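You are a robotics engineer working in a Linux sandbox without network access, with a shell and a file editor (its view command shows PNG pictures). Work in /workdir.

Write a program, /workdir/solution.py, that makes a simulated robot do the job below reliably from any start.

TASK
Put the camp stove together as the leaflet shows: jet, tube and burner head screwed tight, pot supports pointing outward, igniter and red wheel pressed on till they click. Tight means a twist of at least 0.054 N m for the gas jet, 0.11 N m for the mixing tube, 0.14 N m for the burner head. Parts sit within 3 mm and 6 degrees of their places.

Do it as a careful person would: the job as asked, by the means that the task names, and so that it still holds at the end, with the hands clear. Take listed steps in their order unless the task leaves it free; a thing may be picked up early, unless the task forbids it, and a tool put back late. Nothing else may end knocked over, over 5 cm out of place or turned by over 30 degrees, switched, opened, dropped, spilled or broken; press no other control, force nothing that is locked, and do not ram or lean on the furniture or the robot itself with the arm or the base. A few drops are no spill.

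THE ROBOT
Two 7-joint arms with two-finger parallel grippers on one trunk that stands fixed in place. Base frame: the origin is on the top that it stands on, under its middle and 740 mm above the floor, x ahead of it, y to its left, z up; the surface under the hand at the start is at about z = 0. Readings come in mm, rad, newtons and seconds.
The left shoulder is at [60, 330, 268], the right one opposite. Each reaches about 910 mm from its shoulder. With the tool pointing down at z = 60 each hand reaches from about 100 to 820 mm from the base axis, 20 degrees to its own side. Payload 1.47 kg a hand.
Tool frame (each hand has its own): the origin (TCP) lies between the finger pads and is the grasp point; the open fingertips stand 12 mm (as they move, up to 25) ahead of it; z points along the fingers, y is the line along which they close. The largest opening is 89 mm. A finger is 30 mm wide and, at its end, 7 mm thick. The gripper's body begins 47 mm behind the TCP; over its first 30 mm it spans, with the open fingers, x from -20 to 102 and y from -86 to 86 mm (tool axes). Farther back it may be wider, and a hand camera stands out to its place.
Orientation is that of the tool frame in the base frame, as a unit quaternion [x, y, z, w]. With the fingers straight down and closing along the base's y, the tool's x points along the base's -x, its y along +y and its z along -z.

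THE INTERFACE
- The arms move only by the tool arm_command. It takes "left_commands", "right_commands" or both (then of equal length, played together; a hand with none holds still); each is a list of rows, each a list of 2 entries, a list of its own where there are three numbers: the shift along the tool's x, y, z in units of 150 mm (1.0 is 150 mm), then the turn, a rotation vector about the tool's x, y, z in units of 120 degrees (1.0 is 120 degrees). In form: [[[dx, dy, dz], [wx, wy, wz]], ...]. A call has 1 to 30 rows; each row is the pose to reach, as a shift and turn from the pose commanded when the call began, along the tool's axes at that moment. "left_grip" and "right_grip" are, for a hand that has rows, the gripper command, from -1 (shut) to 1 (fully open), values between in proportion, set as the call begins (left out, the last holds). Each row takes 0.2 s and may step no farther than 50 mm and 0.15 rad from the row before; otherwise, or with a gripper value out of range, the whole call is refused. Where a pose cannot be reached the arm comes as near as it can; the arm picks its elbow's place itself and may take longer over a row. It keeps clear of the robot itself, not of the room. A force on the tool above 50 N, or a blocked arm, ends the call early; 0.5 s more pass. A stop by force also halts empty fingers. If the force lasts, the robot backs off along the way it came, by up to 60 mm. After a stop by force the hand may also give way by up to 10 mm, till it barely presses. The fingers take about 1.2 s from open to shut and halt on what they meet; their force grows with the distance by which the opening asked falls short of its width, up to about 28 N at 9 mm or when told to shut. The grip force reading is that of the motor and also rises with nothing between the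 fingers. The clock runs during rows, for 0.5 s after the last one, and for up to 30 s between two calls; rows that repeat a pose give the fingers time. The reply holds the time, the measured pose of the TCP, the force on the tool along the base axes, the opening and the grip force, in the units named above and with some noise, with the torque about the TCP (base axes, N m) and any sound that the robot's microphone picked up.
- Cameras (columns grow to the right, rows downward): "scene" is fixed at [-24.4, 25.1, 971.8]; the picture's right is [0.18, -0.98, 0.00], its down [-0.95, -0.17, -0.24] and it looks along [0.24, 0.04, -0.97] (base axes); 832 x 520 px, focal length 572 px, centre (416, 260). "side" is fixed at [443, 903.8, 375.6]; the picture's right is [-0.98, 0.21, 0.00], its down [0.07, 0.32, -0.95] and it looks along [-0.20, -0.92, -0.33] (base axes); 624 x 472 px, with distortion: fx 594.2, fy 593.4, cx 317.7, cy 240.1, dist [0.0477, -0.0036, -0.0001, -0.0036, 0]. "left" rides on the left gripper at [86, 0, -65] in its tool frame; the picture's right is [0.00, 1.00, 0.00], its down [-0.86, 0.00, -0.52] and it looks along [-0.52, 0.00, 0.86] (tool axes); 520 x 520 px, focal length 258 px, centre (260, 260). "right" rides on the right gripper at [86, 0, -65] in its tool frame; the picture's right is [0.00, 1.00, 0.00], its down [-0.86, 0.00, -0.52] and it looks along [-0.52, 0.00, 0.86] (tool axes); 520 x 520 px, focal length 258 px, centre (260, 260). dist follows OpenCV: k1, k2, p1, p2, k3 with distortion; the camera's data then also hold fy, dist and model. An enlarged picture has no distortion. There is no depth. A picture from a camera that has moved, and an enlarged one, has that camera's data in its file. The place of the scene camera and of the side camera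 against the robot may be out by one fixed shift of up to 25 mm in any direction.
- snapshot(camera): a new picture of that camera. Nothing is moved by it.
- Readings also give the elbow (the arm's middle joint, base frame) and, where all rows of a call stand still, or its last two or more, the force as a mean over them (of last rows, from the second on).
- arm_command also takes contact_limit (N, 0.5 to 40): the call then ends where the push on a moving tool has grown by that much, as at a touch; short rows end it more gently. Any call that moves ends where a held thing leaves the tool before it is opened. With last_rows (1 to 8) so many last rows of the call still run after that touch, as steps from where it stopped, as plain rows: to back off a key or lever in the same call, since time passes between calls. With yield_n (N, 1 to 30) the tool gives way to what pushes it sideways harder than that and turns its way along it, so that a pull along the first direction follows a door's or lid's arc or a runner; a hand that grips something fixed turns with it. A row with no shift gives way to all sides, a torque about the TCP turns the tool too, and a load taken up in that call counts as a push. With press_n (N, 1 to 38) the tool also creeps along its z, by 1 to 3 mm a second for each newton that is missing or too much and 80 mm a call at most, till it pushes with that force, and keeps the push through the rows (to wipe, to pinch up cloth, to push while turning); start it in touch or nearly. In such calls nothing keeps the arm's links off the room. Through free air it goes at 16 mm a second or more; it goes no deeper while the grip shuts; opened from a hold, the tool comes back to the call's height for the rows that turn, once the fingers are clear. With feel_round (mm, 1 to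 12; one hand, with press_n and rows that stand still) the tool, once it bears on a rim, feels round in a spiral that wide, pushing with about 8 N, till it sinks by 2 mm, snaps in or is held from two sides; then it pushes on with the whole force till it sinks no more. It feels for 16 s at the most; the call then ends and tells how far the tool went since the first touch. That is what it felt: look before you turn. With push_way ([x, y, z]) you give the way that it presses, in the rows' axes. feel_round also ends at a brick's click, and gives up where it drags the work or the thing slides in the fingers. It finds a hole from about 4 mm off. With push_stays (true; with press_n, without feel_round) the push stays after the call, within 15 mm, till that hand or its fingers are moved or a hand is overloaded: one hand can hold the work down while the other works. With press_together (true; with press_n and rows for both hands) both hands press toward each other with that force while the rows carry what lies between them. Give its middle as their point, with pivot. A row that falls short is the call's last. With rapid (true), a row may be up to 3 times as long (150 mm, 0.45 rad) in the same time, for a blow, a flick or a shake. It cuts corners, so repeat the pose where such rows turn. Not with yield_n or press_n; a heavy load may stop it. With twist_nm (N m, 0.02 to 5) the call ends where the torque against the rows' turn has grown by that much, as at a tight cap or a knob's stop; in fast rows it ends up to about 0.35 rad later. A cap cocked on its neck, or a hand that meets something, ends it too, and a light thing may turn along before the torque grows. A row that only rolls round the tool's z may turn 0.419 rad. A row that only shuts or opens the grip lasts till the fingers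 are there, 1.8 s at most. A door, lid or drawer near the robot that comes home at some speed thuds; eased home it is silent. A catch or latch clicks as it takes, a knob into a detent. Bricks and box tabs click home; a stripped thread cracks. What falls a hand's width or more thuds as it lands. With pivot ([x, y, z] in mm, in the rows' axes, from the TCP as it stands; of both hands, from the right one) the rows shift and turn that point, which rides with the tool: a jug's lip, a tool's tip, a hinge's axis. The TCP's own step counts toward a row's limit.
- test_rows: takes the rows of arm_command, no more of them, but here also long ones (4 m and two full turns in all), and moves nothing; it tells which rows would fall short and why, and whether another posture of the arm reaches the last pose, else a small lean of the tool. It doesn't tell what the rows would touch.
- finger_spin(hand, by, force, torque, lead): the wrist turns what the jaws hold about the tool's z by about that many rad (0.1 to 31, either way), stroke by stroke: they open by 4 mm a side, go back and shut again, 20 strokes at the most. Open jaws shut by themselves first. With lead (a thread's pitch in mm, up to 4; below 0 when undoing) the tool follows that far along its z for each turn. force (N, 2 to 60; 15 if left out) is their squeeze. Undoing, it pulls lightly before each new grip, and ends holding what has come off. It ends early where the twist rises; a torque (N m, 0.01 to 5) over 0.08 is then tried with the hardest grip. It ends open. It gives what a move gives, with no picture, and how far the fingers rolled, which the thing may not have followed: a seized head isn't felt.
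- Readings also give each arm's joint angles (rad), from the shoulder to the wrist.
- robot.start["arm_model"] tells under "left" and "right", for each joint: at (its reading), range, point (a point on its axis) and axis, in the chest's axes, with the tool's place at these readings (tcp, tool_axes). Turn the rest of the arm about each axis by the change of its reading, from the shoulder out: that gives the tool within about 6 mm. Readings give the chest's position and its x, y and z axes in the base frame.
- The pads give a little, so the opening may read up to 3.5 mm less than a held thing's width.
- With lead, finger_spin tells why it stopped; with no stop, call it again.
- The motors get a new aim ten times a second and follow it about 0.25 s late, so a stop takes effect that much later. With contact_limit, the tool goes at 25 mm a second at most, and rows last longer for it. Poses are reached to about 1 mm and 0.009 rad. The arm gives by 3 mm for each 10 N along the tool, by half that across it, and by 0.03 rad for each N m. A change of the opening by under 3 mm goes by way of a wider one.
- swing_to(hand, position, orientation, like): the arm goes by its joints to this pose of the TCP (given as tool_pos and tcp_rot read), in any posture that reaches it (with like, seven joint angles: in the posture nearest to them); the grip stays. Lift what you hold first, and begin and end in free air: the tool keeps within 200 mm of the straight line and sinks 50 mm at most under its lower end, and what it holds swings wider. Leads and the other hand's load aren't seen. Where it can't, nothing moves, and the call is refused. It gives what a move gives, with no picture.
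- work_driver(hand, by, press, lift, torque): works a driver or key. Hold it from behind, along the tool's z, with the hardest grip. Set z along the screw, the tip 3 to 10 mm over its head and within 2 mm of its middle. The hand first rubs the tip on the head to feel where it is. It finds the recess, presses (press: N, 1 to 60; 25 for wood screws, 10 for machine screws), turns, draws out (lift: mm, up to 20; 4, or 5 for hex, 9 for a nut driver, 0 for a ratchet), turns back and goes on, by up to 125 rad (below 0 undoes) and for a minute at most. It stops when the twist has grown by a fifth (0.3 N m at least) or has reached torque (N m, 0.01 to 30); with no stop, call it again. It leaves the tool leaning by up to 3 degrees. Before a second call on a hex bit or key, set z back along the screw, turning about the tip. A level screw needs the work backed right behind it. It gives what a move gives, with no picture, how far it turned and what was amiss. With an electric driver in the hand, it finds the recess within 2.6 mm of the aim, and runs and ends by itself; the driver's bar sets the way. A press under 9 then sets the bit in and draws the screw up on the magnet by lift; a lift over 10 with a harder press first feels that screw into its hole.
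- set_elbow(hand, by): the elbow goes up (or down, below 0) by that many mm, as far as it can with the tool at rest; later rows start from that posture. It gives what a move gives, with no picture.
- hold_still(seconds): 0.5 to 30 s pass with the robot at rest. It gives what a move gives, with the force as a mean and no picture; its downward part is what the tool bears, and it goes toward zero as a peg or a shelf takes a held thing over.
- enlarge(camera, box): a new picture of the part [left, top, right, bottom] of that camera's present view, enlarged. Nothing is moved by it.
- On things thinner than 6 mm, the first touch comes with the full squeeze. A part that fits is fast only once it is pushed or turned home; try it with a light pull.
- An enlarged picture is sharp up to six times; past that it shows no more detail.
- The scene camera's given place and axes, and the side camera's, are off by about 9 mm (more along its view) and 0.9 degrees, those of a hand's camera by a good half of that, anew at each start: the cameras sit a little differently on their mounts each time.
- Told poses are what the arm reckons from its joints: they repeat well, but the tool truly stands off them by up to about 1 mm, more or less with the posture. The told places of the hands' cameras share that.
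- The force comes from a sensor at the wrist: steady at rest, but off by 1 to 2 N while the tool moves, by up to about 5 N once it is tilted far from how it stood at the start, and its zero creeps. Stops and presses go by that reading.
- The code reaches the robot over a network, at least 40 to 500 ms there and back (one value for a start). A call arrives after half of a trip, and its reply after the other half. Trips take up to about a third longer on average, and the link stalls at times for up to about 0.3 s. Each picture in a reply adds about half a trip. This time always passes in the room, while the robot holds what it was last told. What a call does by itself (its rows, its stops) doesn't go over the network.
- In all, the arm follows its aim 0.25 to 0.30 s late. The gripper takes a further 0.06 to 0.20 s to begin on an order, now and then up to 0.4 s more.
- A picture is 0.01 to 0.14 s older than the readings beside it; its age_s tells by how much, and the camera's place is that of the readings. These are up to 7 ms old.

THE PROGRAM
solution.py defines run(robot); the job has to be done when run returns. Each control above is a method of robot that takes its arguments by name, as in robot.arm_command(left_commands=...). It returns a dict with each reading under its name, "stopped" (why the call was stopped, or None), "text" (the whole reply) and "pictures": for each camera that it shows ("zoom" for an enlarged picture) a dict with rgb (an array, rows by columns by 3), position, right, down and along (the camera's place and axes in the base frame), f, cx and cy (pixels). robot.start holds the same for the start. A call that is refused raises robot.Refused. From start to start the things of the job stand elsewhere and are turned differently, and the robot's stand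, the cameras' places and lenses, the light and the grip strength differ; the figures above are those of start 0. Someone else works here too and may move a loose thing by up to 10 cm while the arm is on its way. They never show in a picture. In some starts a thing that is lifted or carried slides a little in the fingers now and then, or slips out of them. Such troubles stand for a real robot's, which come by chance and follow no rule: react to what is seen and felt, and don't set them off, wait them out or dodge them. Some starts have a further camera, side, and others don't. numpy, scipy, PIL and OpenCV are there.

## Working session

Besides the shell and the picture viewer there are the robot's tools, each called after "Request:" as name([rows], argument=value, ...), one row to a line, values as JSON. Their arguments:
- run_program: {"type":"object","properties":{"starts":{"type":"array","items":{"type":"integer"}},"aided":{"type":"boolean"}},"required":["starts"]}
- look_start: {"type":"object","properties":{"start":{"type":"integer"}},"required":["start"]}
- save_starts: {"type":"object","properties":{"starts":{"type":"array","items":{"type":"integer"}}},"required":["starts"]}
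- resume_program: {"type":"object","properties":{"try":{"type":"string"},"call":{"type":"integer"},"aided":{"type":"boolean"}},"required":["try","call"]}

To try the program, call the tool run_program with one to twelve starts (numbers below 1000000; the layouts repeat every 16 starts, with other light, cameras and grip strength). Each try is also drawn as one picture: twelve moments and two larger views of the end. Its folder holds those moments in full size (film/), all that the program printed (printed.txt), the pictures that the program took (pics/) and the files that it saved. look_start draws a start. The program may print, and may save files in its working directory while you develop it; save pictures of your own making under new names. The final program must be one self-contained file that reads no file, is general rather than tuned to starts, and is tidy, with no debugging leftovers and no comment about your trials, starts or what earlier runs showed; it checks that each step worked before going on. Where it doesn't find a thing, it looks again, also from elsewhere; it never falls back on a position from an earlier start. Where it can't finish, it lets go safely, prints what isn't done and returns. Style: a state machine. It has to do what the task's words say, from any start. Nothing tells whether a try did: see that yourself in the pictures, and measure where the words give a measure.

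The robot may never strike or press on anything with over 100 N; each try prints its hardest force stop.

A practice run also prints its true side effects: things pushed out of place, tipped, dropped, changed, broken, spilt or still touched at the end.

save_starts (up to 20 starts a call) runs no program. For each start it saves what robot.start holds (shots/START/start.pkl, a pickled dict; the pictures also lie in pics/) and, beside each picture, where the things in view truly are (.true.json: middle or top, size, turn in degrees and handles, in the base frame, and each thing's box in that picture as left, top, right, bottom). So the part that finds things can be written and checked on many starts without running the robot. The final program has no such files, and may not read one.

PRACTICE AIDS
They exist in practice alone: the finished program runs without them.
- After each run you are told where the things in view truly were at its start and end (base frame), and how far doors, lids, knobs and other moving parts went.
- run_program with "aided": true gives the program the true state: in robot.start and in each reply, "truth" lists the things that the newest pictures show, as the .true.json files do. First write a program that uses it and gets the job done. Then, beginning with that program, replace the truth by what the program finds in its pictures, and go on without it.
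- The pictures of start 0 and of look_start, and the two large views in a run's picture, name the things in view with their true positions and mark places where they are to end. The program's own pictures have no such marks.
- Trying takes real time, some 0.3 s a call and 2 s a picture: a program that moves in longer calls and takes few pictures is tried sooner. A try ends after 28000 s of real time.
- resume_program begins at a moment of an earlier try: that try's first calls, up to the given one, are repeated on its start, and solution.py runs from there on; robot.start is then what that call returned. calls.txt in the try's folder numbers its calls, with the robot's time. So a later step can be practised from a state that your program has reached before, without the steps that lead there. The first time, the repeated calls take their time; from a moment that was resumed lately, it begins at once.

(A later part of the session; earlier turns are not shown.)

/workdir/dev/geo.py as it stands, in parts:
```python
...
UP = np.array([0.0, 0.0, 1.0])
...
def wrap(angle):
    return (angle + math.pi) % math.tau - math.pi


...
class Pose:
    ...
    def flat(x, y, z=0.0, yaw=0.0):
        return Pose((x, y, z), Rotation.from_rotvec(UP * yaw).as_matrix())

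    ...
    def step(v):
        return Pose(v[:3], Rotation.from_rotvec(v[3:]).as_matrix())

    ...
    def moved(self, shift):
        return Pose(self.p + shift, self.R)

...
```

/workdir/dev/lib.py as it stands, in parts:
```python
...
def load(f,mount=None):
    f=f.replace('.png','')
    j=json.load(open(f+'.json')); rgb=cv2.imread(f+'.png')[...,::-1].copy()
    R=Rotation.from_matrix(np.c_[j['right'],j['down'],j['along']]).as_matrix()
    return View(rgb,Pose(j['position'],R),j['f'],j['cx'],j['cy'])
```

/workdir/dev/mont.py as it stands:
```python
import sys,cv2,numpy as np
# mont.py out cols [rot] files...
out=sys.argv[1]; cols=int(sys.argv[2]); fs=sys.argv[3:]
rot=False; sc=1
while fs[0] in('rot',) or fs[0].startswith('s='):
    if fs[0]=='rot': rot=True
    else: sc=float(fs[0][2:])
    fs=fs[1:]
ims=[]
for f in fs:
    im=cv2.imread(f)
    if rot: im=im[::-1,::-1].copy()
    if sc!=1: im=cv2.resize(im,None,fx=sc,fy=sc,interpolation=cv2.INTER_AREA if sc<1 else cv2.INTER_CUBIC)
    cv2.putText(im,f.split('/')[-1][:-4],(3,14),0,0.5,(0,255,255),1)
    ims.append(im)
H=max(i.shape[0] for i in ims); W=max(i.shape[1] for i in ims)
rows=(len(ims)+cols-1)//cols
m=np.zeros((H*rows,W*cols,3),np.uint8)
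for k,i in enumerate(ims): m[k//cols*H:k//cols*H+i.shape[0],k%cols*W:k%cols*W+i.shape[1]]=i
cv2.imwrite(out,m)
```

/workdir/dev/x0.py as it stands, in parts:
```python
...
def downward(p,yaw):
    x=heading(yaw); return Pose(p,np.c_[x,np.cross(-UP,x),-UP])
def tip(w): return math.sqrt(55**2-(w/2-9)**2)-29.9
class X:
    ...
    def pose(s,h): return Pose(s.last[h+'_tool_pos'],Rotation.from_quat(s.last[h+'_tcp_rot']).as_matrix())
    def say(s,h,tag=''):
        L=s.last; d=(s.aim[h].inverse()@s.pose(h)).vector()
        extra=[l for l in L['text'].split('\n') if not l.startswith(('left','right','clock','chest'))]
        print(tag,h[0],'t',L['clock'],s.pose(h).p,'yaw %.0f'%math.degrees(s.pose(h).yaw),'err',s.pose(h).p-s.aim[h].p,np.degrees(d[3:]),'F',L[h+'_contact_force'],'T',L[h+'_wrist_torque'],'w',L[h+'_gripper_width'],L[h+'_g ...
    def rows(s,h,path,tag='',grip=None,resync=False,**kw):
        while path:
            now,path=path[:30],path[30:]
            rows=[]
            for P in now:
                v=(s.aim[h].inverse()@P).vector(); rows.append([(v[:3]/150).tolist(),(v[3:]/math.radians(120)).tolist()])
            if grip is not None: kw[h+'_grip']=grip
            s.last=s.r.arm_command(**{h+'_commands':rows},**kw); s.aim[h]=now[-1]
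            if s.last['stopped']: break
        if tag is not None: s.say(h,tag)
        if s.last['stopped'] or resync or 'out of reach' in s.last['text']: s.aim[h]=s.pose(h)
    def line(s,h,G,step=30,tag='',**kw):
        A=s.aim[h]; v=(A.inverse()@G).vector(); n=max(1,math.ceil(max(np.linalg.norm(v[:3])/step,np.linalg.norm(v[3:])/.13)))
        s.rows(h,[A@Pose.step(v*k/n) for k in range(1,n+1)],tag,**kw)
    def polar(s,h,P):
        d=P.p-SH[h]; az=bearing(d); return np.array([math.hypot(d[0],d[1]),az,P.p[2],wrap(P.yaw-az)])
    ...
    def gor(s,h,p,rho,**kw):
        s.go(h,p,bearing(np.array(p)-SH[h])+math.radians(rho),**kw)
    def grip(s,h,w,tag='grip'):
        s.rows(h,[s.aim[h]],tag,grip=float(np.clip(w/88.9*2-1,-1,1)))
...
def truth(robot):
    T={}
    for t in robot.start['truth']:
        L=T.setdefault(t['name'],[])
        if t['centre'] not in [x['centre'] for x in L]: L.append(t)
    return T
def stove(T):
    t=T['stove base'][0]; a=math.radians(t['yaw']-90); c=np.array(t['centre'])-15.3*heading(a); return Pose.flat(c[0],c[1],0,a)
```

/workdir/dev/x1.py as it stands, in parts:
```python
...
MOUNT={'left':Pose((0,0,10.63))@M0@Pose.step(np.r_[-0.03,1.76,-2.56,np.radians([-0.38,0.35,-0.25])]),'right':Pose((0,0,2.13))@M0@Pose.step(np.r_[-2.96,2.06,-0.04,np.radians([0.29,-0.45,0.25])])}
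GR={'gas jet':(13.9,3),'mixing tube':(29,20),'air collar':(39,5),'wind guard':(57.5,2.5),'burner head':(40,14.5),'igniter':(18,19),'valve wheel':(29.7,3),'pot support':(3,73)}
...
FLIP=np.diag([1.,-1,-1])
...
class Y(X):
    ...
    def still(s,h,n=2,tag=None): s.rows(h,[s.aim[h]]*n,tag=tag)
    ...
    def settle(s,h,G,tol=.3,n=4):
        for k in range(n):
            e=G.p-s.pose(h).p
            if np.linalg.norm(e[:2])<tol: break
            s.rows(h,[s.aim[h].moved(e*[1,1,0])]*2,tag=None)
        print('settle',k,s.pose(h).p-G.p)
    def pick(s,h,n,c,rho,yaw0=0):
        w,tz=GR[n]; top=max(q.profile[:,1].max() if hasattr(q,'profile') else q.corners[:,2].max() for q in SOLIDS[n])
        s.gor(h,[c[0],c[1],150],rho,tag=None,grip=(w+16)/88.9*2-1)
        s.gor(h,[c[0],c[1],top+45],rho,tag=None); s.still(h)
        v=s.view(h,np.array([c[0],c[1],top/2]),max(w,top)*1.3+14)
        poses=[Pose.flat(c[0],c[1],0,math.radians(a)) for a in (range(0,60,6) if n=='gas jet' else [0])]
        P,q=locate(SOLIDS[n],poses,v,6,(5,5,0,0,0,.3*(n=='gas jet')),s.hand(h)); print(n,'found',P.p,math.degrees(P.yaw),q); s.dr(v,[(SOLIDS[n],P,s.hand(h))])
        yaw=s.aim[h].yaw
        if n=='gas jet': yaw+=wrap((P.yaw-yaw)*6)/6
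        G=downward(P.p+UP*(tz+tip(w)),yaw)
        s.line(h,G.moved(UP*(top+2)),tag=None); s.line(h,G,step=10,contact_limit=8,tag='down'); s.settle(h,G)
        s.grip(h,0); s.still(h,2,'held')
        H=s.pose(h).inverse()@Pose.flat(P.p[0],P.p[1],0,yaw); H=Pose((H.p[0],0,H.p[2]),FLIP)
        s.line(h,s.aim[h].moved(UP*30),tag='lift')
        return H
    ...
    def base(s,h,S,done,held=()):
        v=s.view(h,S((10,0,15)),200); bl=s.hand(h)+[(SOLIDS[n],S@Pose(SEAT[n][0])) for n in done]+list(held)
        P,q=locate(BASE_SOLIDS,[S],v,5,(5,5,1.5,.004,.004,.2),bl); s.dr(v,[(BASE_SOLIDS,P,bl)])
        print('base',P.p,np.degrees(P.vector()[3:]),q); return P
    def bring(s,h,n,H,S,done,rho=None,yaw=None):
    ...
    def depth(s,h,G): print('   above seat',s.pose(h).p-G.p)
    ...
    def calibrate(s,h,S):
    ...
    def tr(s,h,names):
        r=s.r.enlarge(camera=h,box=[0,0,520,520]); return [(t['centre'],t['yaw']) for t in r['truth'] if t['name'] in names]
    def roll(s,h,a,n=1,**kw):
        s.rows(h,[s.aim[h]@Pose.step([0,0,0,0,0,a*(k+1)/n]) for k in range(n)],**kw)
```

Request:
resume_program(try="runs/009_start12", call=56, aided=true)

```text
start 12: the program ran to its end; ended at 388 s after 114 calls; force stops 0; side effects: stove jet is still touched; picture: runs/010_start12/film.png
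truly, at the start (base frame, mm): stove base middle [266.0, 71.0, 17.0], turned 102.0 degrees; air collar middle [171.0, 294.0, 9.0], turned 93.0 degrees; wind guard middle [213.0, 224.0, 7.0], turned -171.0 degrees; pot support middle [317.0, -192.0, 56.0], turned -111.0 degrees; pot support middle [362.0, -209.0, 56.0], turned -111.0 degrees; pot support middle [407.0, -226.0, 56.0], turned -111.0 degrees; pot support middle [452.0, -243.0, 56.0], turned -111.0 degrees; gas jet middle [411.0, 67.0, 8.0], turned -59.0 degrees; mixing tube middle [491.0, 72.0, 29.0], turned 37.0 degrees; burner head middle [344.0, 259.0, 16.0], turned -88.0 degrees; igniter middle [132.0, -99.0, 31.0], turned 94.0 degrees; valve wheel middle [403.0, -99.0, 9.0], turned -47.0 degrees; slotted rest middle [385.0, -216.0, 14.0], turned -111.0 degrees; peg block middle [340.0, -88.0, 11.0], turned -90.0 degrees; leaflet middle [645.0, 98.0, 133.0], turned -84.0 degrees
truly, at the end (base frame, mm): stove base middle [262.0, 61.0, 17.0], turned 50.0 degrees; air collar middle [171.0, 294.0, 9.0], turned 93.0 degrees; wind guard middle [213.0, 224.0, 7.0], turned -171.0 degrees; pot support middle [317.0, -192.0, 56.0], turned -111.0 degrees; pot support middle [362.0, -209.0, 56.0], turned -111.0 degrees; pot support middle [407.0, -226.0, 56.0], turned -111.0 degrees; pot support middle [452.0, -243.0, 56.0], turned -111.0 degrees; gas jet middle [250.0, 70.0, 34.0], turned -44.0 degrees; mixing tube middle [491.0, 72.0, 29.0], turned 37.0 degrees; burner head middle [344.0, 259.0, 16.0], turned -88.0 degrees; igniter middle [132.0, -99.0, 31.0], turned 94.0 degrees; valve wheel middle [403.0, -99.0, 9.0], turned -47.0 degrees; peg block middle [340.0, -88.0, 11.0], turned -90.0 degrees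; slotted rest middle [385.0, -216.0, 14.0], turned -111.0 degrees; leaflet middle [645.0, 98.0, 133.0], turned -84.0 degrees
.3, 0.9] [([265.0, 73.0, 17.0], 101.0), ([250.0, 70.0, 35.0], 132.0)] []
3 yaw -115.7 [-0.01, -0.01] [0.3, -0.2, 0.5] [([265.0, 73.0, 17.0], 101.0), ([250.0, 70.0, 35.0], 124.0)] []
4 yaw -123.8 [-0.01, -0.01] [0.3, -0.3, 0.6] [([265.0, 73.0, 17.0], 101.0), ([250.0, 70.0, 35.0], 116.0)] []
5 yaw -131.7 [-0.01, 0.0] [0.3, -0.2, 0.8] [([265.0, 73.0, 17.0], 101.0), ([250.0, 70.0, 34.0], 108.0)] []
6 yaw -139.8 [0.0, 0.0] [0.2, -0.3, 0.8] [([265.0, 73.0, 17.0], 101.0), ([250.0, 70.0, 34.0], 100.0)] []
7 yaw -147.6 [-0.01, -0.01] [0.3, -0.1, 0.7] [([265.0, 73.0, 17.0], 101.0), ([250.0, 70.0, 34.0], 92.0)] []
8 yaw -155.9 [0.0, 0.0] [0.6, -0.1, 0.8] [([265.0, 73.0, 17.0], 101.0), ([250.0, 70.0, 34.0], 84.0)] []
9 yaw -163.8 [0.0, 0.0] [0.3, -0.1, 0.7] [([265.0, 73.0, 17.0], 101.0), ([250.0, 70.0, 34.0], 76.0)] []
10 yaw -171.6 [0.0, 0.0] [0.5, -0.1, 0.8] [([265.0, 73.0, 17.0], 101.0), ([250.0, 70.0, 34.0], 68.0)] []
11 yaw -179.7 [0.0, 0.0] [0.4, -0.3, 0.7] [([265.0, 73.0, 17.0], 101.0), ([250.0, 70.0, 34.0], 60.0)] []
12 yaw 172.1 [0.0, 0.0] [0.4, 0.1, 0.9] [([265.0, 73.0, 17.0], 101.0), ([250.0, 70.0, 34.0], 52.0)] []
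13 yaw 164.5 [-0.01, 0.0] [0.6, -0.1, 0.7] [([265.0, 73.0, 17.0], 101.0), ([250.0, 70.0, 34.0], 44.0)] []
14 yaw 156.2 [0.0, 0.0] [0.4, -0.1, 0.8] [([265.0, 73.0, 17.0], 101.0), ([250.0, 70.0, 34.0], 36.0)] []
15 yaw 148.2 [0.0, 0.0] [0.3, 0.0, 0.6] [([265.0, 73.0, 17.0], 101.0), ([250.0, 70.0, 34.0], 28.0)] []
16 yaw 140.2 [0.03, 0.03] [0.2, -0.1, 0.9] [([265.0, 73.0, 17.0], 101.0), ([250.0, 70.0, 34.0], 20.0)] []
17 yaw 132.4 [0.04, 0.03] [0.7, -0.1, 0.8] [([265.0, 73.0, 17.0], 101.0), ([250.0, 70.0, 34.0], 12.0)] []
18 yaw 124.2 [0.0, -0.01] [0.7, -0.6, 0.9] [([266.0, 73.0, 17.0], 98.0), ([250.0, 70.0, 34.0], 4.0)] []
19 yaw 116.4 [0.01, 0.01] [0.3, -0.1, -0.6] [([265.0, 70.0, 17.0], 91.0), ([250.0, 70.0, 34.0], -3.0)] []
20 yaw 108.1 [-0.01, -0.01] [0.1, -0.8, 0.9] [([265.0, 68.0, 17.0], 82.0), ([250.0, 70.0, 34.0], -12.0)] []
21 yaw 100.2 [0.0, 0.01] [0.1, -0.1, 0.8] [([265.0, 66.0, 17.0], 75.0), ([250.0, 70.0, 34.0], -20.0)] []
22 yaw 92.1 [0.01, 0.01] [0.2, -0.5, 0.9] [([264.0, 64.0, 17.0], 66.0), ([250.0, 70.0, 34.0], -28.0)] []
23 yaw 84.4 [0.02, 0.02] [0.3, -0.3, 0.8] [([263.0, 62.0, 17.0], 59.0), ([250.0, 70.0, 34.0], -35.0)] []
24 yaw 76.5 [0.01, 0.01] [0.2, -0.1, 0.7] [([262.0, 61.0, 17.0], 51.0), ([250.0, 71.0, 35.0], -43.0)] []
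25 yaw 76.0 [0.04, 0.03] [0.3, -0.2, 0.6] [([262.0, 61.0, 17.0], 50.0), ([250.0, 70.0, 34.0], -44.0)] []
```

```bash
cd /workdir && cat > /tmp/run.py <<'E'
def run(robot):
    x=Y(robot); h='left'; MOUNT[h]=Pose.step(np.array([86.23439, -0.53202, -75.20598, -0.42739, -0.42813, 1.52864]))
    n='gas jet'
    x.line(h,x.aim[h].moved(UP*30),tag=None); x.gor(h,[250,70,85],40,tag=None); x.still(h)
    S=x.base(h,Pose.flat(250,70,0,math.radians(12)),[n])
    G=downward(S((0,0,26+3.5+tip(16))),x.aim[h].yaw)
    x.line(h,G,tag=None); x.settle(h,G); x.grip(h,0)
    def show(tag):
        L=x.last; print(tag,'t',L['clock'],'z %.1f yaw %.1f'%(x.pose(h).p[2],math.degrees(x.pose(h).yaw)),L[h+'_wrist_torque'],L[h+'_contact_force'],x.tr(h,(n,'stove base')),[l[:150] for l in L['text'].split('\n') if not l.startswith(('left','right','clock','chest'))])
    for tw in (0.03,0.05,0.07,0.09,0.12,0.16,0.2,0.3):
        x.roll(h,math.radians(150 if tw==0.03 else 40),30 if tw==0.03 else 20,tag=None,press_n=14,twist_nm=tw,resync=True); show(tw)
        x.rows(h,[x.aim[h]]*3,tag=None,resync=True); show('   rest')
E
cat dev/geo.py dev/vis.py dev/shapes.py dev/x0.py dev/x1.py /tmp/run.py > solution.py
```

```text
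(no output)
```

Request:
resume_program(try="runs/009_start12", call=56, aided=true)

```text
start 12: the program ran to its end; ended at 323 s after 42 calls; force stops 0; side effects: stove base is still touched; stove jet is still touched; picture: runs/011_start12/film.png
truly, at the start (base frame, mm): stove base middle [266.0, 71.0, 17.0], turned 102.0 degrees; air collar middle [171.0, 294.0, 9.0], turned 93.0 degrees; wind guard middle [213.0, 224.0, 7.0], turned -171.0 degrees; pot support middle [317.0, -192.0, 56.0], turned -111.0 degrees; pot support middle [362.0, -209.0, 56.0], turned -111.0 degrees; pot support middle [407.0, -226.0, 56.0], turned -111.0 degrees; pot support middle [452.0, -243.0, 56.0], turned -111.0 degrees; gas jet middle [411.0, 67.0, 8.0], turned -59.0 degrees; mixing tube middle [491.0, 72.0, 29.0], turned 37.0 degrees; burner head middle [344.0, 259.0, 16.0], turned -88.0 degrees; igniter middle [132.0, -99.0, 31.0], turned 94.0 degrees; valve wheel middle [403.0, -99.0, 9.0], turned -47.0 degrees; slotted rest middle [385.0, -216.0, 14.0], turned -111.0 degrees; peg block middle [340.0, -88.0, 11.0], turned -90.0 degrees; leaflet middle [645.0, 98.0, 133.0], turned -84.0 degrees
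truly, at the end (base frame, mm): stove base middle [265.0, 73.0, 17.0], turned 101.0 degrees; air collar middle [171.0, 294.0, 9.0], turned 93.0 degrees; wind guard middle [213.0, 224.0, 7.0], turned -171.0 degrees; pot support middle [317.0, -192.0, 56.0], turned -111.0 degrees; pot support middle [362.0, -209.0, 56.0], turned -111.0 degrees; pot support middle [407.0, -226.0, 56.0], turned -111.0 degrees; pot support middle [452.0, -243.0, 56.0], turned -111.0 degrees; gas jet middle [250.0, 70.0, 34.0], turned 4.0 degrees; mixing tube middle [491.0, 72.0, 29.0], turned 37.0 degrees; burner head middle [344.0, 259.0, 16.0], turned -88.0 degrees; igniter middle [132.0, -99.0, 31.0], turned 94.0 degrees; valve wheel middle [403.0, -99.0, 9.0], turned -47.0 degrees; peg block middle [340.0, -88.0, 11.0], turned -90.0 degrees; slotted rest middle [385.0, -216.0, 14.0], turned -111.0 degrees; leaflet middle [645.0, 98.0, 133.0], turned -84.0 degrees

0.05 t 283.8 z 53.8 yaw -157.9 [0.08, 0.03, -0.05] [-0.1, 0.1, 1.1] [([265.0, 73.0, 17.0], 101.0), ([250.0, 70.0, 34.0], 22.0)] ['stopped in row 3 (left hand): the torque grew by the amount asked; the commanded pose is now the measured one']
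   rest t 286.2 z 53.8 yaw -157.9 [0.07, 0.07, -0.04] [0.1, 0.1, 0.8] [([265.0, 73.0, 17.0], 101.0), ([250.0, 70.0, 34.0], 22.0)] []
0.07 t 288.4 z 53.6 yaw -159.7 [0.07, 0.08, -0.03] [-0.1, 0.6, 1.4] [([265.0, 73.0, 17.0], 101.0), ([250.0, 70.0, 34.0], 21.0)] ['stopped in row 3 (left hand): the torque grew by the amount asked; the commanded pose is now the measured one']
   rest t 290.9 z 53.6 yaw -159.7 [0.08, 0.06, -0.02] [-0.1, 0.4, 0.9] [([265.0, 73.0, 17.0], 101.0), ([250.0, 70.0, 34.0], 21.0)] []
0.09 t 294.4 z 53.3 yaw -167.3 [0.08, 0.08, -0.04] [-0.1, 0.1, 1.3] [([265.0, 73.0, 17.0], 101.0), ([250.0, 70.0, 34.0], 13.0)] ['stopped in row 5 (left hand): the torque grew by the amount asked; the commanded pose is now the measured one']
   rest t 296.8 z 53.3 yaw -167.3 [0.1, 0.07, -0.03] [0.3, -0.3, 1.0] [([265.0, 73.0, 17.0], 101.0), ([250.0, 70.0, 34.0], 13.0)] []
0.12 t 300.9 z 53.2 yaw -176.6 [0.06, 0.09, -0.03] [0.7, 0.3, 1.6] [([265.0, 73.0, 17.0], 101.0), ([250.0, 70.0, 34.0], 4.0)] ['stopped in row 6 (left hand): the torque grew by the amount asked; the commanded pose is now the measured one']
   rest t 303.3 z 53.2 yaw -176.4 [0.03, 0.08, 0.02] [0.5, 0.0, 1.0] [([265.0, 73.0, 17.0], 101.0), ([250.0, 70.0, 34.0], 4.0)] []
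0.16 t 305.5 z 53.0 yaw -177.1 [0.05, 0.07, -0.01] [0.3, 0.0, 1.2] [([265.0, 73.0, 17.0], 101.0), ([250.0, 70.0, 34.0], 4.0)] ['stopped in row 2 (left hand): the torque grew by the amount asked; the commanded pose is now the measured one']
   rest t 307.8 z 53.0 yaw -176.9 [0.06, 0.05, 0.09] [0.0, -0.4, 0.7] [([265.0, 73.0, 17.0], 101.0), ([250.0, 70.0, 34.0], 4.0)] []
0.2 t 310.1 z 52.7 yaw -178.1 [0.01, 0.06, 0.1] [0.1, 0.1, 0.7] [([265.0, 73.0, 17.0], 101.0), ([250.0, 71.0, 34.0], 4.0)] ['stopped in row 3 (left hand): the torque grew by the amount asked; the commanded pose is now the measured one']
   rest t 312.4 z 52.7 yaw -178.1 [-0.03, 0.08, 0.09] [-0.1, 0.4, 0.7] [([265.0, 73.0, 17.0], 101.0), ([250.0, 70.0, 34.0], 4.0)] []
0.3 t 319.4 z 51.3 yaw 142.2 [0.15, 0.1, 0.07] [-0.5, 2.8, 14.4] [([265.0, 73.0, 17.0], 101.0), ([250.0, 70.0, 34.0], 4.0)] []
   rest t 322.1 z 51.3 yaw 141.9 [0.11, 0.13, -0.05] [-0.3, 3.1, 14.6] [([265.0, 73.0, 17.0], 101.0), ([250.0, 70.0, 34.0], 4.0)] []
```

```bash
cd /workdir && cat $(ls -d runs/* | tail -1)/printed.txt | cut -c1-330
```

```text
base [249.58  70.05   0.22] [-0.   -0.   11.47] 0.886403501033783
settle 3 [ 0.32 -0.35  0.29]
grip l t 270.3 [250.5  70.2  55.4] yaw -14 err [ 1.2  -0.36  0.59] [-0.24 -0.09  0.17] F [0.7, -1.2, 0.8] T [0.02, 0.1, 0.01] w 13.9 28.2 q  []
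0.03 t 279.0 z 53.8 yaw -155.3 [0.09, 0.05, -0.03] [0.5, -0.4, 1.2] [([265.0, 73.0, 17.0], 101.0), ([250.0, 70.0, 34.0], 25.0)] ['stopped in row 30 (left hand): the torque grew by the amount asked; the commanded pose is now the measured one']
   rest t 281.4 z 53.8 yaw -155.3 [0.07, 0.03, 0.01] [0.4, 0.0, 0.8] [([265.0, 73.0, 17.0], 101.0), ([250.0, 70.0, 34.0], 25.0)] []
0.05 t 283.8 z 53.8 yaw -157.9 [0.08, 0.03, -0.05] [-0.1, 0.1, 1.1] [([265.0, 73.0, 17.0], 101.0), ([250.0, 70.0, 34.0], 22.0)] ['stopped in row 3 (left hand): the torque grew by the amount asked; the commanded pose is now the measured one']
   rest t 286.2 z 53.8 yaw -157.9 [0.07, 0.07, -0.04] [0.1, 0.1, 0.8] [([265.0, 73.0, 17.0], 101.0), ([250.0, 70.0, 34.0], 22.0)] []
0.07 t 288.4 z 53.6 yaw -159.7 [0.07, 0.08, -0.03] [-0.1, 0.6, 1.4] [([265.0, 73.0, 17.0], 101.0), ([250.0, 70.0, 34.0], 21.0)] ['stopped in row 3 (left hand): the torque grew by the amount asked; the commanded pose is now the measured one']
   rest t 290.9 z 53.6 yaw -159.7 [0.08, 0.06, -0.02] [-0.1, 0.4, 0.9] [([265.0, 73.0, 17.0], 101.0), ([250.0, 70.0, 34.0], 21.0)] []
0.09 t 294.4 z 53.3 yaw -167.3 [0.08, 0.08, -0.04] [-0.1, 0.1, 1.3] [([265.0, 73.0, 17.0], 101.0), ([250.0, 70.0, 34.0], 13.0)] ['stopped in row 5 (left hand): the torque grew by the amount asked; the commanded pose is now the measured one']
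   rest t 296.8 z 53.3 yaw -167.3 [0.1, 0.07, -0.03] [0.3, -0.3, 1.0] [([265.0, 73.0, 17.0], 101.0), ([250.0, 70.0, 34.0], 13.0)] []
0.12 t 300.9 z 53.2 yaw -176.6 [0.06, 0.09, -0.03] [0.7, 0.3, 1.6] [([265.0, 73.0, 17.0], 101.0), ([250.0, 70.0, 34.0], 4.0)] ['stopped in row 6 (left hand): the torque grew by the amount asked; the commanded pose is now the measured one']
   rest t 303.3 z 53.2 yaw -176.4 [0.03, 0.08, 0.02] [0.5, 0.0, 1.0] [([265.0, 73.0, 17.0], 101.0), ([250.0, 70.0, 34.0], 4.0)] []
0.16 t 305.5 z 53.0 yaw -177.1 [0.05, 0.07, -0.01] [0.3, 0.0, 1.2] [([265.0, 73.0, 17.0], 101.0), ([250.0, 70.0, 34.0], 4.0)] ['stopped in row 2 (left hand): the torque grew by the amount asked; the commanded pose is now the measured one']
   rest t 307.8 z 53.0 yaw -176.9 [0.06, 0.05, 0.09] [0.0, -0.4, 0.7] [([265.0, 73.0, 17.0], 101.0), ([250.0, 70.0, 34.0], 4.0)] []
0.2 t 310.1 z 52.7 yaw -178.1 [0.01, 0.06, 0.1] [0.1, 0.1, 0.7] [([265.0, 73.0, 17.0], 101.0), ([250.0, 71.0, 34.0], 4.0)] ['stopped in row 3 (left hand): the torque grew by the amount asked; the commanded pose is now the measured one']
   rest t 312.4 z 52.7 yaw -178.1 [-0.03, 0.08, 0.09] [-0.1, 0.4, 0.7] [([265.0, 73.0, 17.0], 101.0), ([250.0, 70.0, 34.0], 4.0)] []
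0.3 t 319.4 z 51.3 yaw 142.2 [0.15, 0.1, 0.07] [-0.5, 2.8, 14.4] [([265.0, 73.0, 17.0], 101.0), ([250.0, 70.0, 34.0], 4.0)] []
   rest t 322.1 z 51.3 yaw 141.9 [0.11, 0.13, -0.05] [-0.3, 3.1, 14.6] [([265.0, 73.0, 17.0], 101.0), ([250.0, 70.0, 34.0], 4.0)] []
```

```bash
cd /workdir && python3 - <<'E'
s=open('dev/x1.py').read()
s=s.replace("yaw+=wrap((P.yaw-yaw)*6)/6","yaw+=wrap((P.yaw+math.pi/6-yaw)*6)/6")
s=s.replace("H=Pose((H.p[0],0,H.p[2]),FLIP)","H=Pose((H.p[0],0,H.p[2]),FLIP)@Pose.flat(0,0,0,math.pi/6*(n=='gas jet'))")
s+='''
    def show(s,h,tag,names=()):
        L=s.last; print(tag,'t',L['clock'],s.pose(h).p,'yaw %.1f'%(math.degrees(s.pose(h).yaw)),'w',L[h+'_gripper_width'],L[h+'_wrist_torque'],L[h+'_contact_force'],s.tr(h,names) if names else '',[l[:110] for l in L['text'].split('\\n') if not l.startswith(('left','right','clock','chest'))])
    def park(s,h):
        s.line(h,Pose([*s.aim[h].p[:2],max(200,s.aim[h].p[2])],s.aim[h].R),tag=None)
        sg=1 if h=='left' else -1
        s.gor(h,[260,sg*500,280],sg*90,tag=None)
    def screw(s,h,n,S,done,target,test=()):
        names=(n,'stove base'); w,tz=GR[n]
        for k in range(9):
            room=s.polar(h,s.aim[h])[3]+math.radians(140); a=min(room,4.5)
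            s.roll(h,a,math.ceil(a/.15),tag=None,press_n=3,twist_nm=.04,resync=True); s.show(h,'run %d'%k,names)
            stopped=s.last['stopped']
            s.grip(h,w+10,tag=None)
            s.gor(h,s.aim[h].p,130,tag=None)
            if stopped: break
            s.grip(h,0,tag=None); s.show(h,'   regrip')
        s.grip(h,0,tag=None); s.show(h,'   regrip')
        for tw in (target,target,*test):
            s.roll(h,.9,30,tag=None,press_n=12,twist_nm=max(.02,tw-s.last[h+'_wrist_torque'][2]),resync=True); s.show(h,'tighten %.2f'%tw,names)
        s.grip(h,w+10,tag=None); s.line(h,s.aim[h].moved(UP*40),tag=None)
'''
open('dev/x1.py','w').write(s)
E
cat > /tmp/run.py <<'E'
def run(robot):
    x=Y(robot); T=truth(robot); S=stove(T)
    x.park('left'); S=x.calibrate('right',S); x.park('right'); S=x.calibrate('left',S)
    done=[]; last='left'
    for n,h,rho,target in (('gas jet','left',-100,.1),('mixing tube','left',-130,.18),('air collar','right',100,0),('wind guard','right',100,0),('burner head','left',-100,.22)):
        if h!=last: x.park(last)
        last=h; print('=====',n)
        H=x.pick(h,n,T[n][0]['centre'],rho)
        H,S,G=x.bring(h,n,H,S,done,rho=120 if target else rho)
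        x.line(h,G.moved(x.off*[1,1,0]-UP*2),step=2,contact_limit=4,tag=None); x.show(h,'touch',(n,'stove base')); x.depth(h,G)
        if target: x.screw(h,n,S,done,target)
        else:
            x.grip(h,GR[n][0]+10,tag=None); x.line(h,x.aim[h].moved(UP*70),tag=None); x.show(h,'left',(n,'stove base'))
        done.append(n)
E
cat dev/geo.py dev/vis.py dev/shapes.py dev/x0.py dev/x1.py /tmp/run.py > solution.py
```

```text
(no output)
```

Request:
run_program(starts=[12], aided=true)

```text
start 12: the program crashed; ended at 392 s after 148 calls; force stops 0; side effects: none; picture: runs/012_start12/film.png
truly, at the start (base frame, mm): stove base middle [266.0, 71.0, 17.0], turned 102.0 degrees; air collar middle [171.0, 294.0, 9.0], turned 93.0 degrees; wind guard middle [213.0, 224.0, 7.0], turned -171.0 degrees; pot support middle [317.0, -192.0, 56.0], turned -111.0 degrees; pot support middle [362.0, -209.0, 56.0], turned -111.0 degrees; pot support middle [407.0, -226.0, 56.0], turned -111.0 degrees; pot support middle [452.0, -243.0, 56.0], turned -111.0 degrees; gas jet middle [411.0, 67.0, 8.0], turned -59.0 degrees; mixing tube middle [491.0, 72.0, 29.0], turned 37.0 degrees; burner head middle [344.0, 259.0, 16.0], turned -88.0 degrees; igniter middle [132.0, -99.0, 31.0], turned 94.0 degrees; valve wheel middle [403.0, -99.0, 9.0], turned -47.0 degrees; slotted rest middle [385.0, -216.0, 14.0], turned -111.0 degrees; peg block middle [340.0, -88.0, 11.0], turned -90.0 degrees; leaflet middle [645.0, 98.0, 133.0], turned -84.0 degrees
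truly, at the end (base frame, mm): stove base middle [267.0, 72.0, 17.0], turned 102.0 degrees; air collar middle [171.0, 294.0, 9.0], turned 93.0 degrees; wind guard middle [213.0, 224.0, 7.0], turned -171.0 degrees; pot support middle [317.0, -192.0, 56.0], turned -111.0 degrees; pot support middle [362.0, -209.0, 56.0], turned -111.0 degrees; pot support middle [407.0, -226.0, 56.0], turned -111.0 degrees; pot support middle [452.0, -243.0, 56.0], turned -111.0 degrees; gas jet middle [252.0, 68.0, 34.0], turned 133.0 degrees; mixing tube middle [252.0, 68.0, 44.0], turned -85.0 degrees; burner head middle [344.0, 259.0, 16.0], turned -88.0 degrees; igniter middle [132.0, -99.0, 31.0], turned 94.0 degrees; valve wheel middle [403.0, -99.0, 9.0], turned -47.0 degrees; peg block middle [340.0, -88.0, 11.0], turned -90.0 degrees; leaflet middle [645.0, 98.0, 133.0], turned -84.0 degrees; slotted rest middle [385.0, -216.0, 14.0], turned -111.0 degrees
.6  62.5] yaw 168.2 w 28.4 [0.07, 0.01, 0.03] [-2.7, -0.3, 2.3] [([266.0, 72.0, 17.0], 102.0), ([251.0, 68.0, 46.0], 5.0)] []
   regrip t 311.9 [251.1  68.5  62.4] yaw 76.1 w 28.4 [0.05, 0.12, 0.0] [-2.2, 0.2, 1.8]  []
run 1 t 323.4 [251.4  68.6  61.1] yaw 178.3 w 28.4 [0.02, 0.06, 0.03] [-0.7, 1.2, 3.8] [([266.0, 72.0, 17.0], 102.0), ([251.0, 69.0, 45.0], 107.0)] []
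   regrip t 336.5 [251.5  68.8  60.6] yaw 76.5 w 28.7 [0.04, 0.04, 0.0] [-0.9, 0.2, 1.1]  []
run 2 t 341.6 [251.6  68.4  60.2] yaw -13.0 w 28.7 [0.04, 0.03, -0.01] [0.3, -0.3, 1.1] [([267.0, 72.0, 17.0], 102.0), ([251.0, 68.0, 45.0], 18.0)] ['stopped in row 11 (left hand): the torque grew by the amount asked; the commanded pose is now the measured one']
   regrip t 349.1 [251.5  68.7  59.9] yaw 76.0 w 28.7 [0.04, 0.06, -0.01] [-0.4, -0.1, 1.1]  []
tighten 0.18 t 356.3 [251.6  68.6  60. ] yaw 24.6 w 28.7 [0.09, 0.06, 0.03] [-2.8, 3.1, 9.9] [([267.0, 72.0, 17.0], 102.0), ([252.0, 68.0, 44.0], -34.0)] []
tighten 0.18 t 364.0 [251.7  68.4  59.7] yaw -26.9 w 28.7 [0.15, 0.11, 0.03] [-3.2, 3.7, 12.3] [([267.0, 72.0, 17.0], 102.0), ([252.0, 68.0, 44.0], -85.0)] []
===== air collar
air collar found [171. 294.   0.] 0.0 0.0
down r t 391.7 [379.1 124.2 175.5] yaw 115 err [ 208.1  -169.8   146.41] [-0.28 -0.23 -0.  ] F [0.0, -0.1, 0.0] T [0.0, -0.01, 0.02] w 54.8 0.0 q  []
Traceback (most recent call last):
  File "solution.py", line 515, in run
    H=x.pick(h,n,T[n][0]['centre'],rho)
  File "solution.py", line 428, in pick
    s.line(h,G.moved(UP*(top+2)),tag=None); s.line(h,G,step=10,contact_limit=8,tag='down'); s.settle(h,G)
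                                                                                            ~~~~~~~~^^^^^
  File "solution.py", line 416, in settle
    s.rows(h,[s.aim[h].moved(e*[1,1,0])]*2,tag=None)
    ~~~~~~^^^^^^^^^^^^^^^^^^^^^^^^^^^^^^^^^^^^^^^^^^
  File "solution.py", line 357, in rows
    s.last=s.r.arm_command(**{h+'_commands':rows},**kw); s.aim[h]=now[-1]
           ~~~~~~~~~~~~~~~^^^^^^^^^^^^^^^^^^^^^^^^^^^^^
Refused: row 1 steps farther than a row can; nothing moved
```

```bash
cd /workdir && cat $(ls -d runs/* | tail -1)/printed.txt | grep -v '^\(cal\|grip\|held\|lift\|q \|hover\|down\)' | sed 's/\.0,/,/g; s/\.0\]/]/g; s/stopped in row/STOP/' | cut -c1-215
```

```text
right mount [-5.63  4.5   9.85] [ 0.14 -0.05  0.03] [251.31  68.09] rms [0.04 0.05 0.11 0.04 0.04 0.04]
MOUNT right [77.04859, -5.63065, -58.90667, -0.42397, -0.42518, 1.52946]
left mount [-0.55  5.13 -8.88] [-0.08 -0.01 -0.03] [251.13  68.06] rms [0.1  0.08 0.15 0.14 0.07 0.06]
MOUNT left [86.20584, -0.55112, -75.25027, -0.42718, -0.42776, 1.52784]
===== gas jet
gas jet found [410.88  66.8    0.  ] 31.51343065360232 0.9386475682258606
settle 3 [0.42 0.3  0.54]
gas jet inhand d [ 0.22 -0.12  0.51] [0.26 0.53 0.05] q 0.8909121751785278 H [ 0.66 -0.01 28.09]
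base [250.95  68.3    0.09] [ 0.09  0.03 13.01] 0.8850339651107788
settle 0 [ 0.09  0.05 10.82]
touch t 121.1 [250.4  68.   58.6] yaw 66.0 w 13.9 [0, 0.08, 0] [0.5, 0.1, 0.7] [([266, 71, 17], 102.0), ([251, 68, 38], 126.0)] ['STOP 6 (left hand): the force on the tool changed by as much as was asked; the comman
   above seat [-0.31  0.35  4.42]
run 0 t 130.5 [250.9  67.9  57.5] yaw 168.3 w 13.9 [0.03, 0.05, 0.01] [-0.9, 1.4, 3.2] [([266, 71, 17], 102.0), ([251, 68, 37], -132.0)] []
   regrip t 144.1 [251.   68.   56.6] yaw 75.9 w 15.8 [-0.01, 0.07, 0] [-0.8, 0.5, -0.1]  []
run 1 t 152.1 [250.8  67.9  55.7] yaw 178.2 w 15.8 [0.03, 0.06, 0.02] [-0.9, 1.4, 3.1] [([266, 71, 17], 102.0), ([251, 68, 36], -29.0)] []
   regrip t 165.5 [250.8  67.9  54.5] yaw 76.0 w 15.2 [0.01, 0.13, 0.01] [-0.6, 0.4, 0.3]  []
run 2 t 173.0 [251.3  68.   53.3] yaw 178.3 w 13.9 [-0.01, 0.04, -0.01] [0.4, 0.1, 0.4] [([266, 71, 17], 103.0), ([251, 68, 35], 58.0)] []
   regrip t 186.2 [251.1  67.8  52.6] yaw 76.0 w 15.5 [0.02, 0.08, -0.01] [0.3, 0, 0.4]  []
run 3 t 196.0 [250.6  67.8  51.5] yaw 178.4 w 13.9 [0.05, 0.08, 0.01] [-3.1, 0.8, 4.5] [([267, 71, 17], 102.0), ([251, 68, 34], 179.0)] []
   regrip t 209.2 [251.3  67.4  51. ] yaw 76.1 w 15.5 [0.02, 0.1, -0.01] [0.2, 0.1, 0.5]  []
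run 4 t 211.0 [250.9  67.1  51. ] yaw 56.6 w 13.9 [0.03, 0.11, -0.01] [0.4, -0.5, 0.7] [([267, 71, 17], 102.0), ([251, 68, 34], 177.0)] ['STOP 3 (left hand): the torque grew by the amount asked; the commanded pose i
   regrip t 216.9 [251.2  67.   51. ] yaw 76.0 w 15.5 [0.03, 0.03, -0.01] [2.1, -0.6, 1.1]  []
tighten 0.10 t 223.9 [250.4  67.3  51.2] yaw 47.1 w 15.5 [0.02, 0.07, -0.07] [1.1, -0.3, 1.5] [([267, 71, 17], 102.0), ([251, 68, 34], 150.0)] ['STOP 19 (left hand): the torque grew by the amount asked; the commande
tighten 0.10 t 233.2 [251.2  67.9  51.1] yaw 13.2 w 13.9 [0.04, 0.02, -0.1] [0.2, 0.3, 1.4] [([266, 71, 17], 103.0), ([251, 68, 34], 133.0)] ['STOP 22 (left hand): the torque grew by the amount asked; the commanded 
===== mixing tube
mixing tube found [490.77  71.94   0.  ] 0.0 0.860388994216919
settle 3 [ 0.03 -0.44  0.38]
mixing tube inhand d [-0.15  0.02  0.39] [0.03 0.2  0.  ] q 0.9468421936035156 H [-0.43 -0.02 44.91]
base [251.3   68.17   0.16] [ 0.05 -0.08 13.13] 0.8741537928581238
settle 3 [-0.17  0.26 30.84]
touch t 288.1 [251.4  68.5  63.6] yaw 66.2 w 28.4 [0.04, 0.03, 0.01] [0.3, -0.2, 0.9] [([266, 71, 17], 103.0), ([251, 68, 47], -96.0)] ['STOP 16 (left hand): the force on the tool changed by as much as was asked; th
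   above seat [-0.07 -0.04  4.54]
run 0 t 298.8 [250.8  68.6  62.5] yaw 168.2 w 28.4 [0.07, 0.01, 0.03] [-2.7, -0.3, 2.3] [([266, 72, 17], 102.0), ([251, 68, 46], 5.0)] []
   regrip t 311.9 [251.1  68.5  62.4] yaw 76.1 w 28.4 [0.05, 0.12, 0] [-2.2, 0.2, 1.8]  []
run 1 t 323.4 [251.4  68.6  61.1] yaw 178.3 w 28.4 [0.02, 0.06, 0.03] [-0.7, 1.2, 3.8] [([266, 72, 17], 102.0), ([251, 69, 45], 107.0)] []
   regrip t 336.5 [251.5  68.8  60.6] yaw 76.5 w 28.7 [0.04, 0.04, 0] [-0.9, 0.2, 1.1]  []
run 2 t 341.6 [251.6  68.4  60.2] yaw -13.0 w 28.7 [0.04, 0.03, -0.01] [0.3, -0.3, 1.1] [([267, 72, 17], 102.0), ([251, 68, 45], 18.0)] ['STOP 11 (left hand): the torque grew by the amount asked; the commanded pose 
   regrip t 349.1 [251.5  68.7  59.9] yaw 76.0 w 28.7 [0.04, 0.06, -0.01] [-0.4, -0.1, 1.1]  []
tighten 0.18 t 356.3 [251.6  68.6  60. ] yaw 24.6 w 28.7 [0.09, 0.06, 0.03] [-2.8, 3.1, 9.9] [([267, 72, 17], 102.0), ([252, 68, 44], -34.0)] []
tighten 0.18 t 364.0 [251.7  68.4  59.7] yaw -26.9 w 28.7 [0.15, 0.11, 0.03] [-3.2, 3.7, 12.3] [([267, 72, 17], 102.0), ([252, 68, 44], -85.0)] []
===== air collar
air collar found [171. 294.   0.] 0.0 0.0
Traceback (most recent call last):
  File "solution.py", line 515, in run
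    H=x.pick(h,n,T[n][0]['centre'],rho)
  File "solution.py", line 428, in pick
    s.line(h,G.moved(UP*(top+2)),tag=None); s.line(h,G,step=10,contact_limit=8,tag='down'); s.settle(h,G)
                                                                                            ~~~~~~~~^^^^^
  File "solution.py", line 416, in settle
    s.rows(h,[s.aim[h].moved(e*[1,1,0])]*2,tag=None)
    ~~~~~~^^^^^^^^^^^^^^^^^^^^^^^^^^^^^^^^^^^^^^^^^^
  File "solution.py", line 357, in rows
    s.last=s.r.arm_command(**{h+'_commands':rows},**kw); s.aim[h]=now[-1]
           ~~~~~~~~~~~~~~~^^^^^^^^^^^^^^^^^^^^^^^^^^^^^
Refused: row 1 steps farther than a row can; nothing moved
```

```bash
cd /workdir && tail -14 runs/012_start12/calls.txt; python3 - <<'E'
import pickle,numpy as np
st=pickle.load(open('/workdir/shots/12/start.pkl','rb'))
print(st.keys()); print(st['text']); 
import json; print(json.dumps(st['arm_model'])[:3000])
E
python3 dev/mont.py /tmp/m.jpg 2 s=0.8 $(ls runs/012_start12/film/* | tail -3); ls runs/012_start12/film/
```

```text
134 364.0 s arm_command
135 364.5 s enlarge
136 366.8 s arm_command
137 368.2 s arm_command
138 370.1 s arm_command
139 375.6 s arm_command
140 382.7 s arm_command
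141 384.6 s arm_command
142 385.8 s arm_command
143 387.3 s arm_command
144 387.8 s enlarge
145 389.2 s arm_command
146 390.5 s arm_command
147 391.7 s arm_command
dict_keys(['stopped', 'text', 'clock', 'left_tool_pos', 'left_tcp_rot', 'left_contact_force', 'left_wrist_torque', 'left_gripper_width', 'left_gripper_force', 'left_joint angles', 'left_elbow', 'right_tool_pos', 'right_tcp_rot', 'right_contact_force', 'right_wrist_torque', 'right_gripper_width', 'right_gripper_force', 'right_joint angles', 'right_elbow', 'chest position', 'chest axes', 'pictures', 'arm_model'])
clock: 0.0
left_tool_pos: [367.4, 134.8, 344.5]
left_tcp_rot: [0.0, 1.0, 0.0, 0.0]
left_contact_force: [0.0, 0.0, 0.0]
left_wrist_torque: [0.0, 0.0, 0.0]
left_gripper_width: 88.8
left_gripper_force: 0.0
left_joint angles: [1.068, -0.424, -0.394, 2.082, -0.161, 1.456, -2.419]
left_elbow: [41.0, 407.2, 555.0]
right_tool_pos: [426.5, -180.0, 279.3]
right_tcp_rot: [0.0, 1.0, 0.0, 0.0]
right_contact_force: [0.0, 0.0, 0.0]
right_wrist_torque: [0.0, 0.0, 0.0]
right_gripper_width: 88.8
right_gripper_force: 0.0
right_joint angles: [1.428, -0.466, -0.874, 2.162, -0.365, 1.309, -2.433]
right_elbow: [85.9, -436.0, 545.1]
chest position: [-0.0, -0.1, 267.8]
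chest axes: [[1.0, 0.0004, 0.0], [-0.0004, 1.0, 0.0], [0.0, 0.0, 1.0]]
{"left": {"at": [1.06797, -0.42464, -0.39514, 2.08288, -0.16057, 1.45578, -2.41815], "range": [[-3.05433, 3.05433], [-2.02458, 2.05949], [-3.05433, 3.05433], [-0.05236, 3.15905], [-3.05433, 3.05433], [-1.65806, 3.10669], [-3.05433, 3.05433]], "point": [[60.0, 330.0, 0.0], [60.0, 330.0, 0.0], [1.8, 435.8, 267.0], [40.8, 406.8, 287.0], [310.6, 185.0, 323.6], [310.6, 185.0, 323.6], [367.6, 134.8, 226.6]], "axis": [[0.0, 0.0, -1.0], [0.8762, 0.4819, 0.0], [0.1985, -0.361, -0.9112], [0.6398, 0.752, -0.1586], [-0.7445, 0.6576, 0.115], [0.662, 0.7495, 0.0002], [0.0, -0.0003, 1.0]], "slides": [false, false, false, false, false, false, false], "tcp": [367.5, 134.8, 76.8], "tool_axes": [[-1.0, 0.0001, 0.0], [0.0001, 1.0, 0.0003], [0.0, 0.0003, -1.0]]}, "right": {"at": [1.42855, -0.46513, -0.87389, 2.16229, -0.36442, 1.3083, -2.43264], "range": [[-3.05433, 3.05433], [-2.02458, 2.05949], [-3.05433, 3.05433], [-0.05236, 3.15905], [-3.05433, 3.05433], [-1.65806, 3.10669], [-3.05433, 3.05433]], "point": [[60.0, -330.0, 0.0], [60.0, -330.0, 0.0], [41.4, -460.1, 261.9], [85.5, -436.0, 277.0], [368.8, -229.4, 258.1], [368.8, -229.4, 258.1], [426.5, -179.9, 161.1]], "axis": [[0.0, 0.0, 1.0], [-0.9899, 0.1418, 0.0], [-0.0636, -0.444, 0.8938], [-0.5382, 0.7694, 0.344], [0.7331, 0.6287, -0.2594], [-0.6511, 0.759, -0.0003], [0.0003, -0.0002, -1.0]], "slides": [false, false, false, false, false, false, false], "tcp": [426.6, -180.0, 11.3], "tool_axes": [[-1.0, -0.0001, -0.0003], [-0.0001, 1.0, -0.0002], [0.0003, -0.0002, -1.0]]}}
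00_0s.png
01_20s.png
02_46s.png
03_64s.png
04_87s.png
05_113s.png
06_140s.png
07_182s.png
08_224s.png
09_262s.png
10_342s.png
11_392s.png
```

View /tmp/m.jpg

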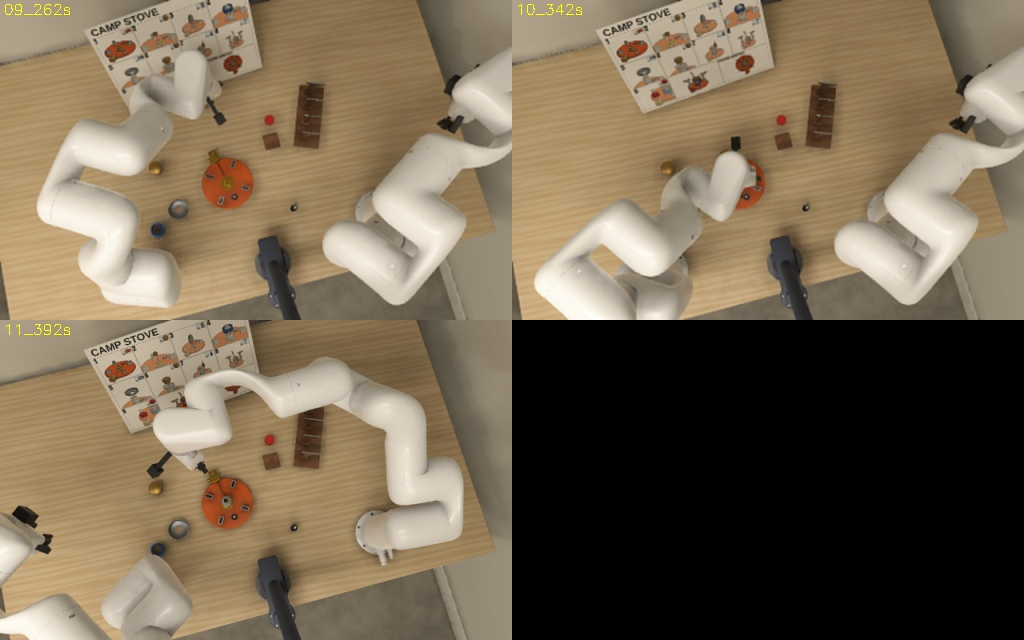

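```bash
cd /workdir && python3 - <<'E'
s=open('dev/x0.py').read()
s=s.replace("            if s.last['stopped']: break\n","            if tag is None and 'reach' in s.last['text']: s.say(h,'SHORT q')\n            if s.last['stopped'] or 'out of reach' in s.last['text']: break\n")
open('dev/x0.py','w').write(s)
E
cat > /tmp/run.py <<'E'
def run(robot):
    x=Y(robot); h='right'
    x.say(h,'q'); x.say('left','q')
    x.gor(h,[171,294,150],100); print(x.last['text'])
E
cat dev/geo.py dev/vis.py dev/shapes.py dev/x0.py dev/x1.py /tmp/run.py > solution.py
```

```text
(no output)
```

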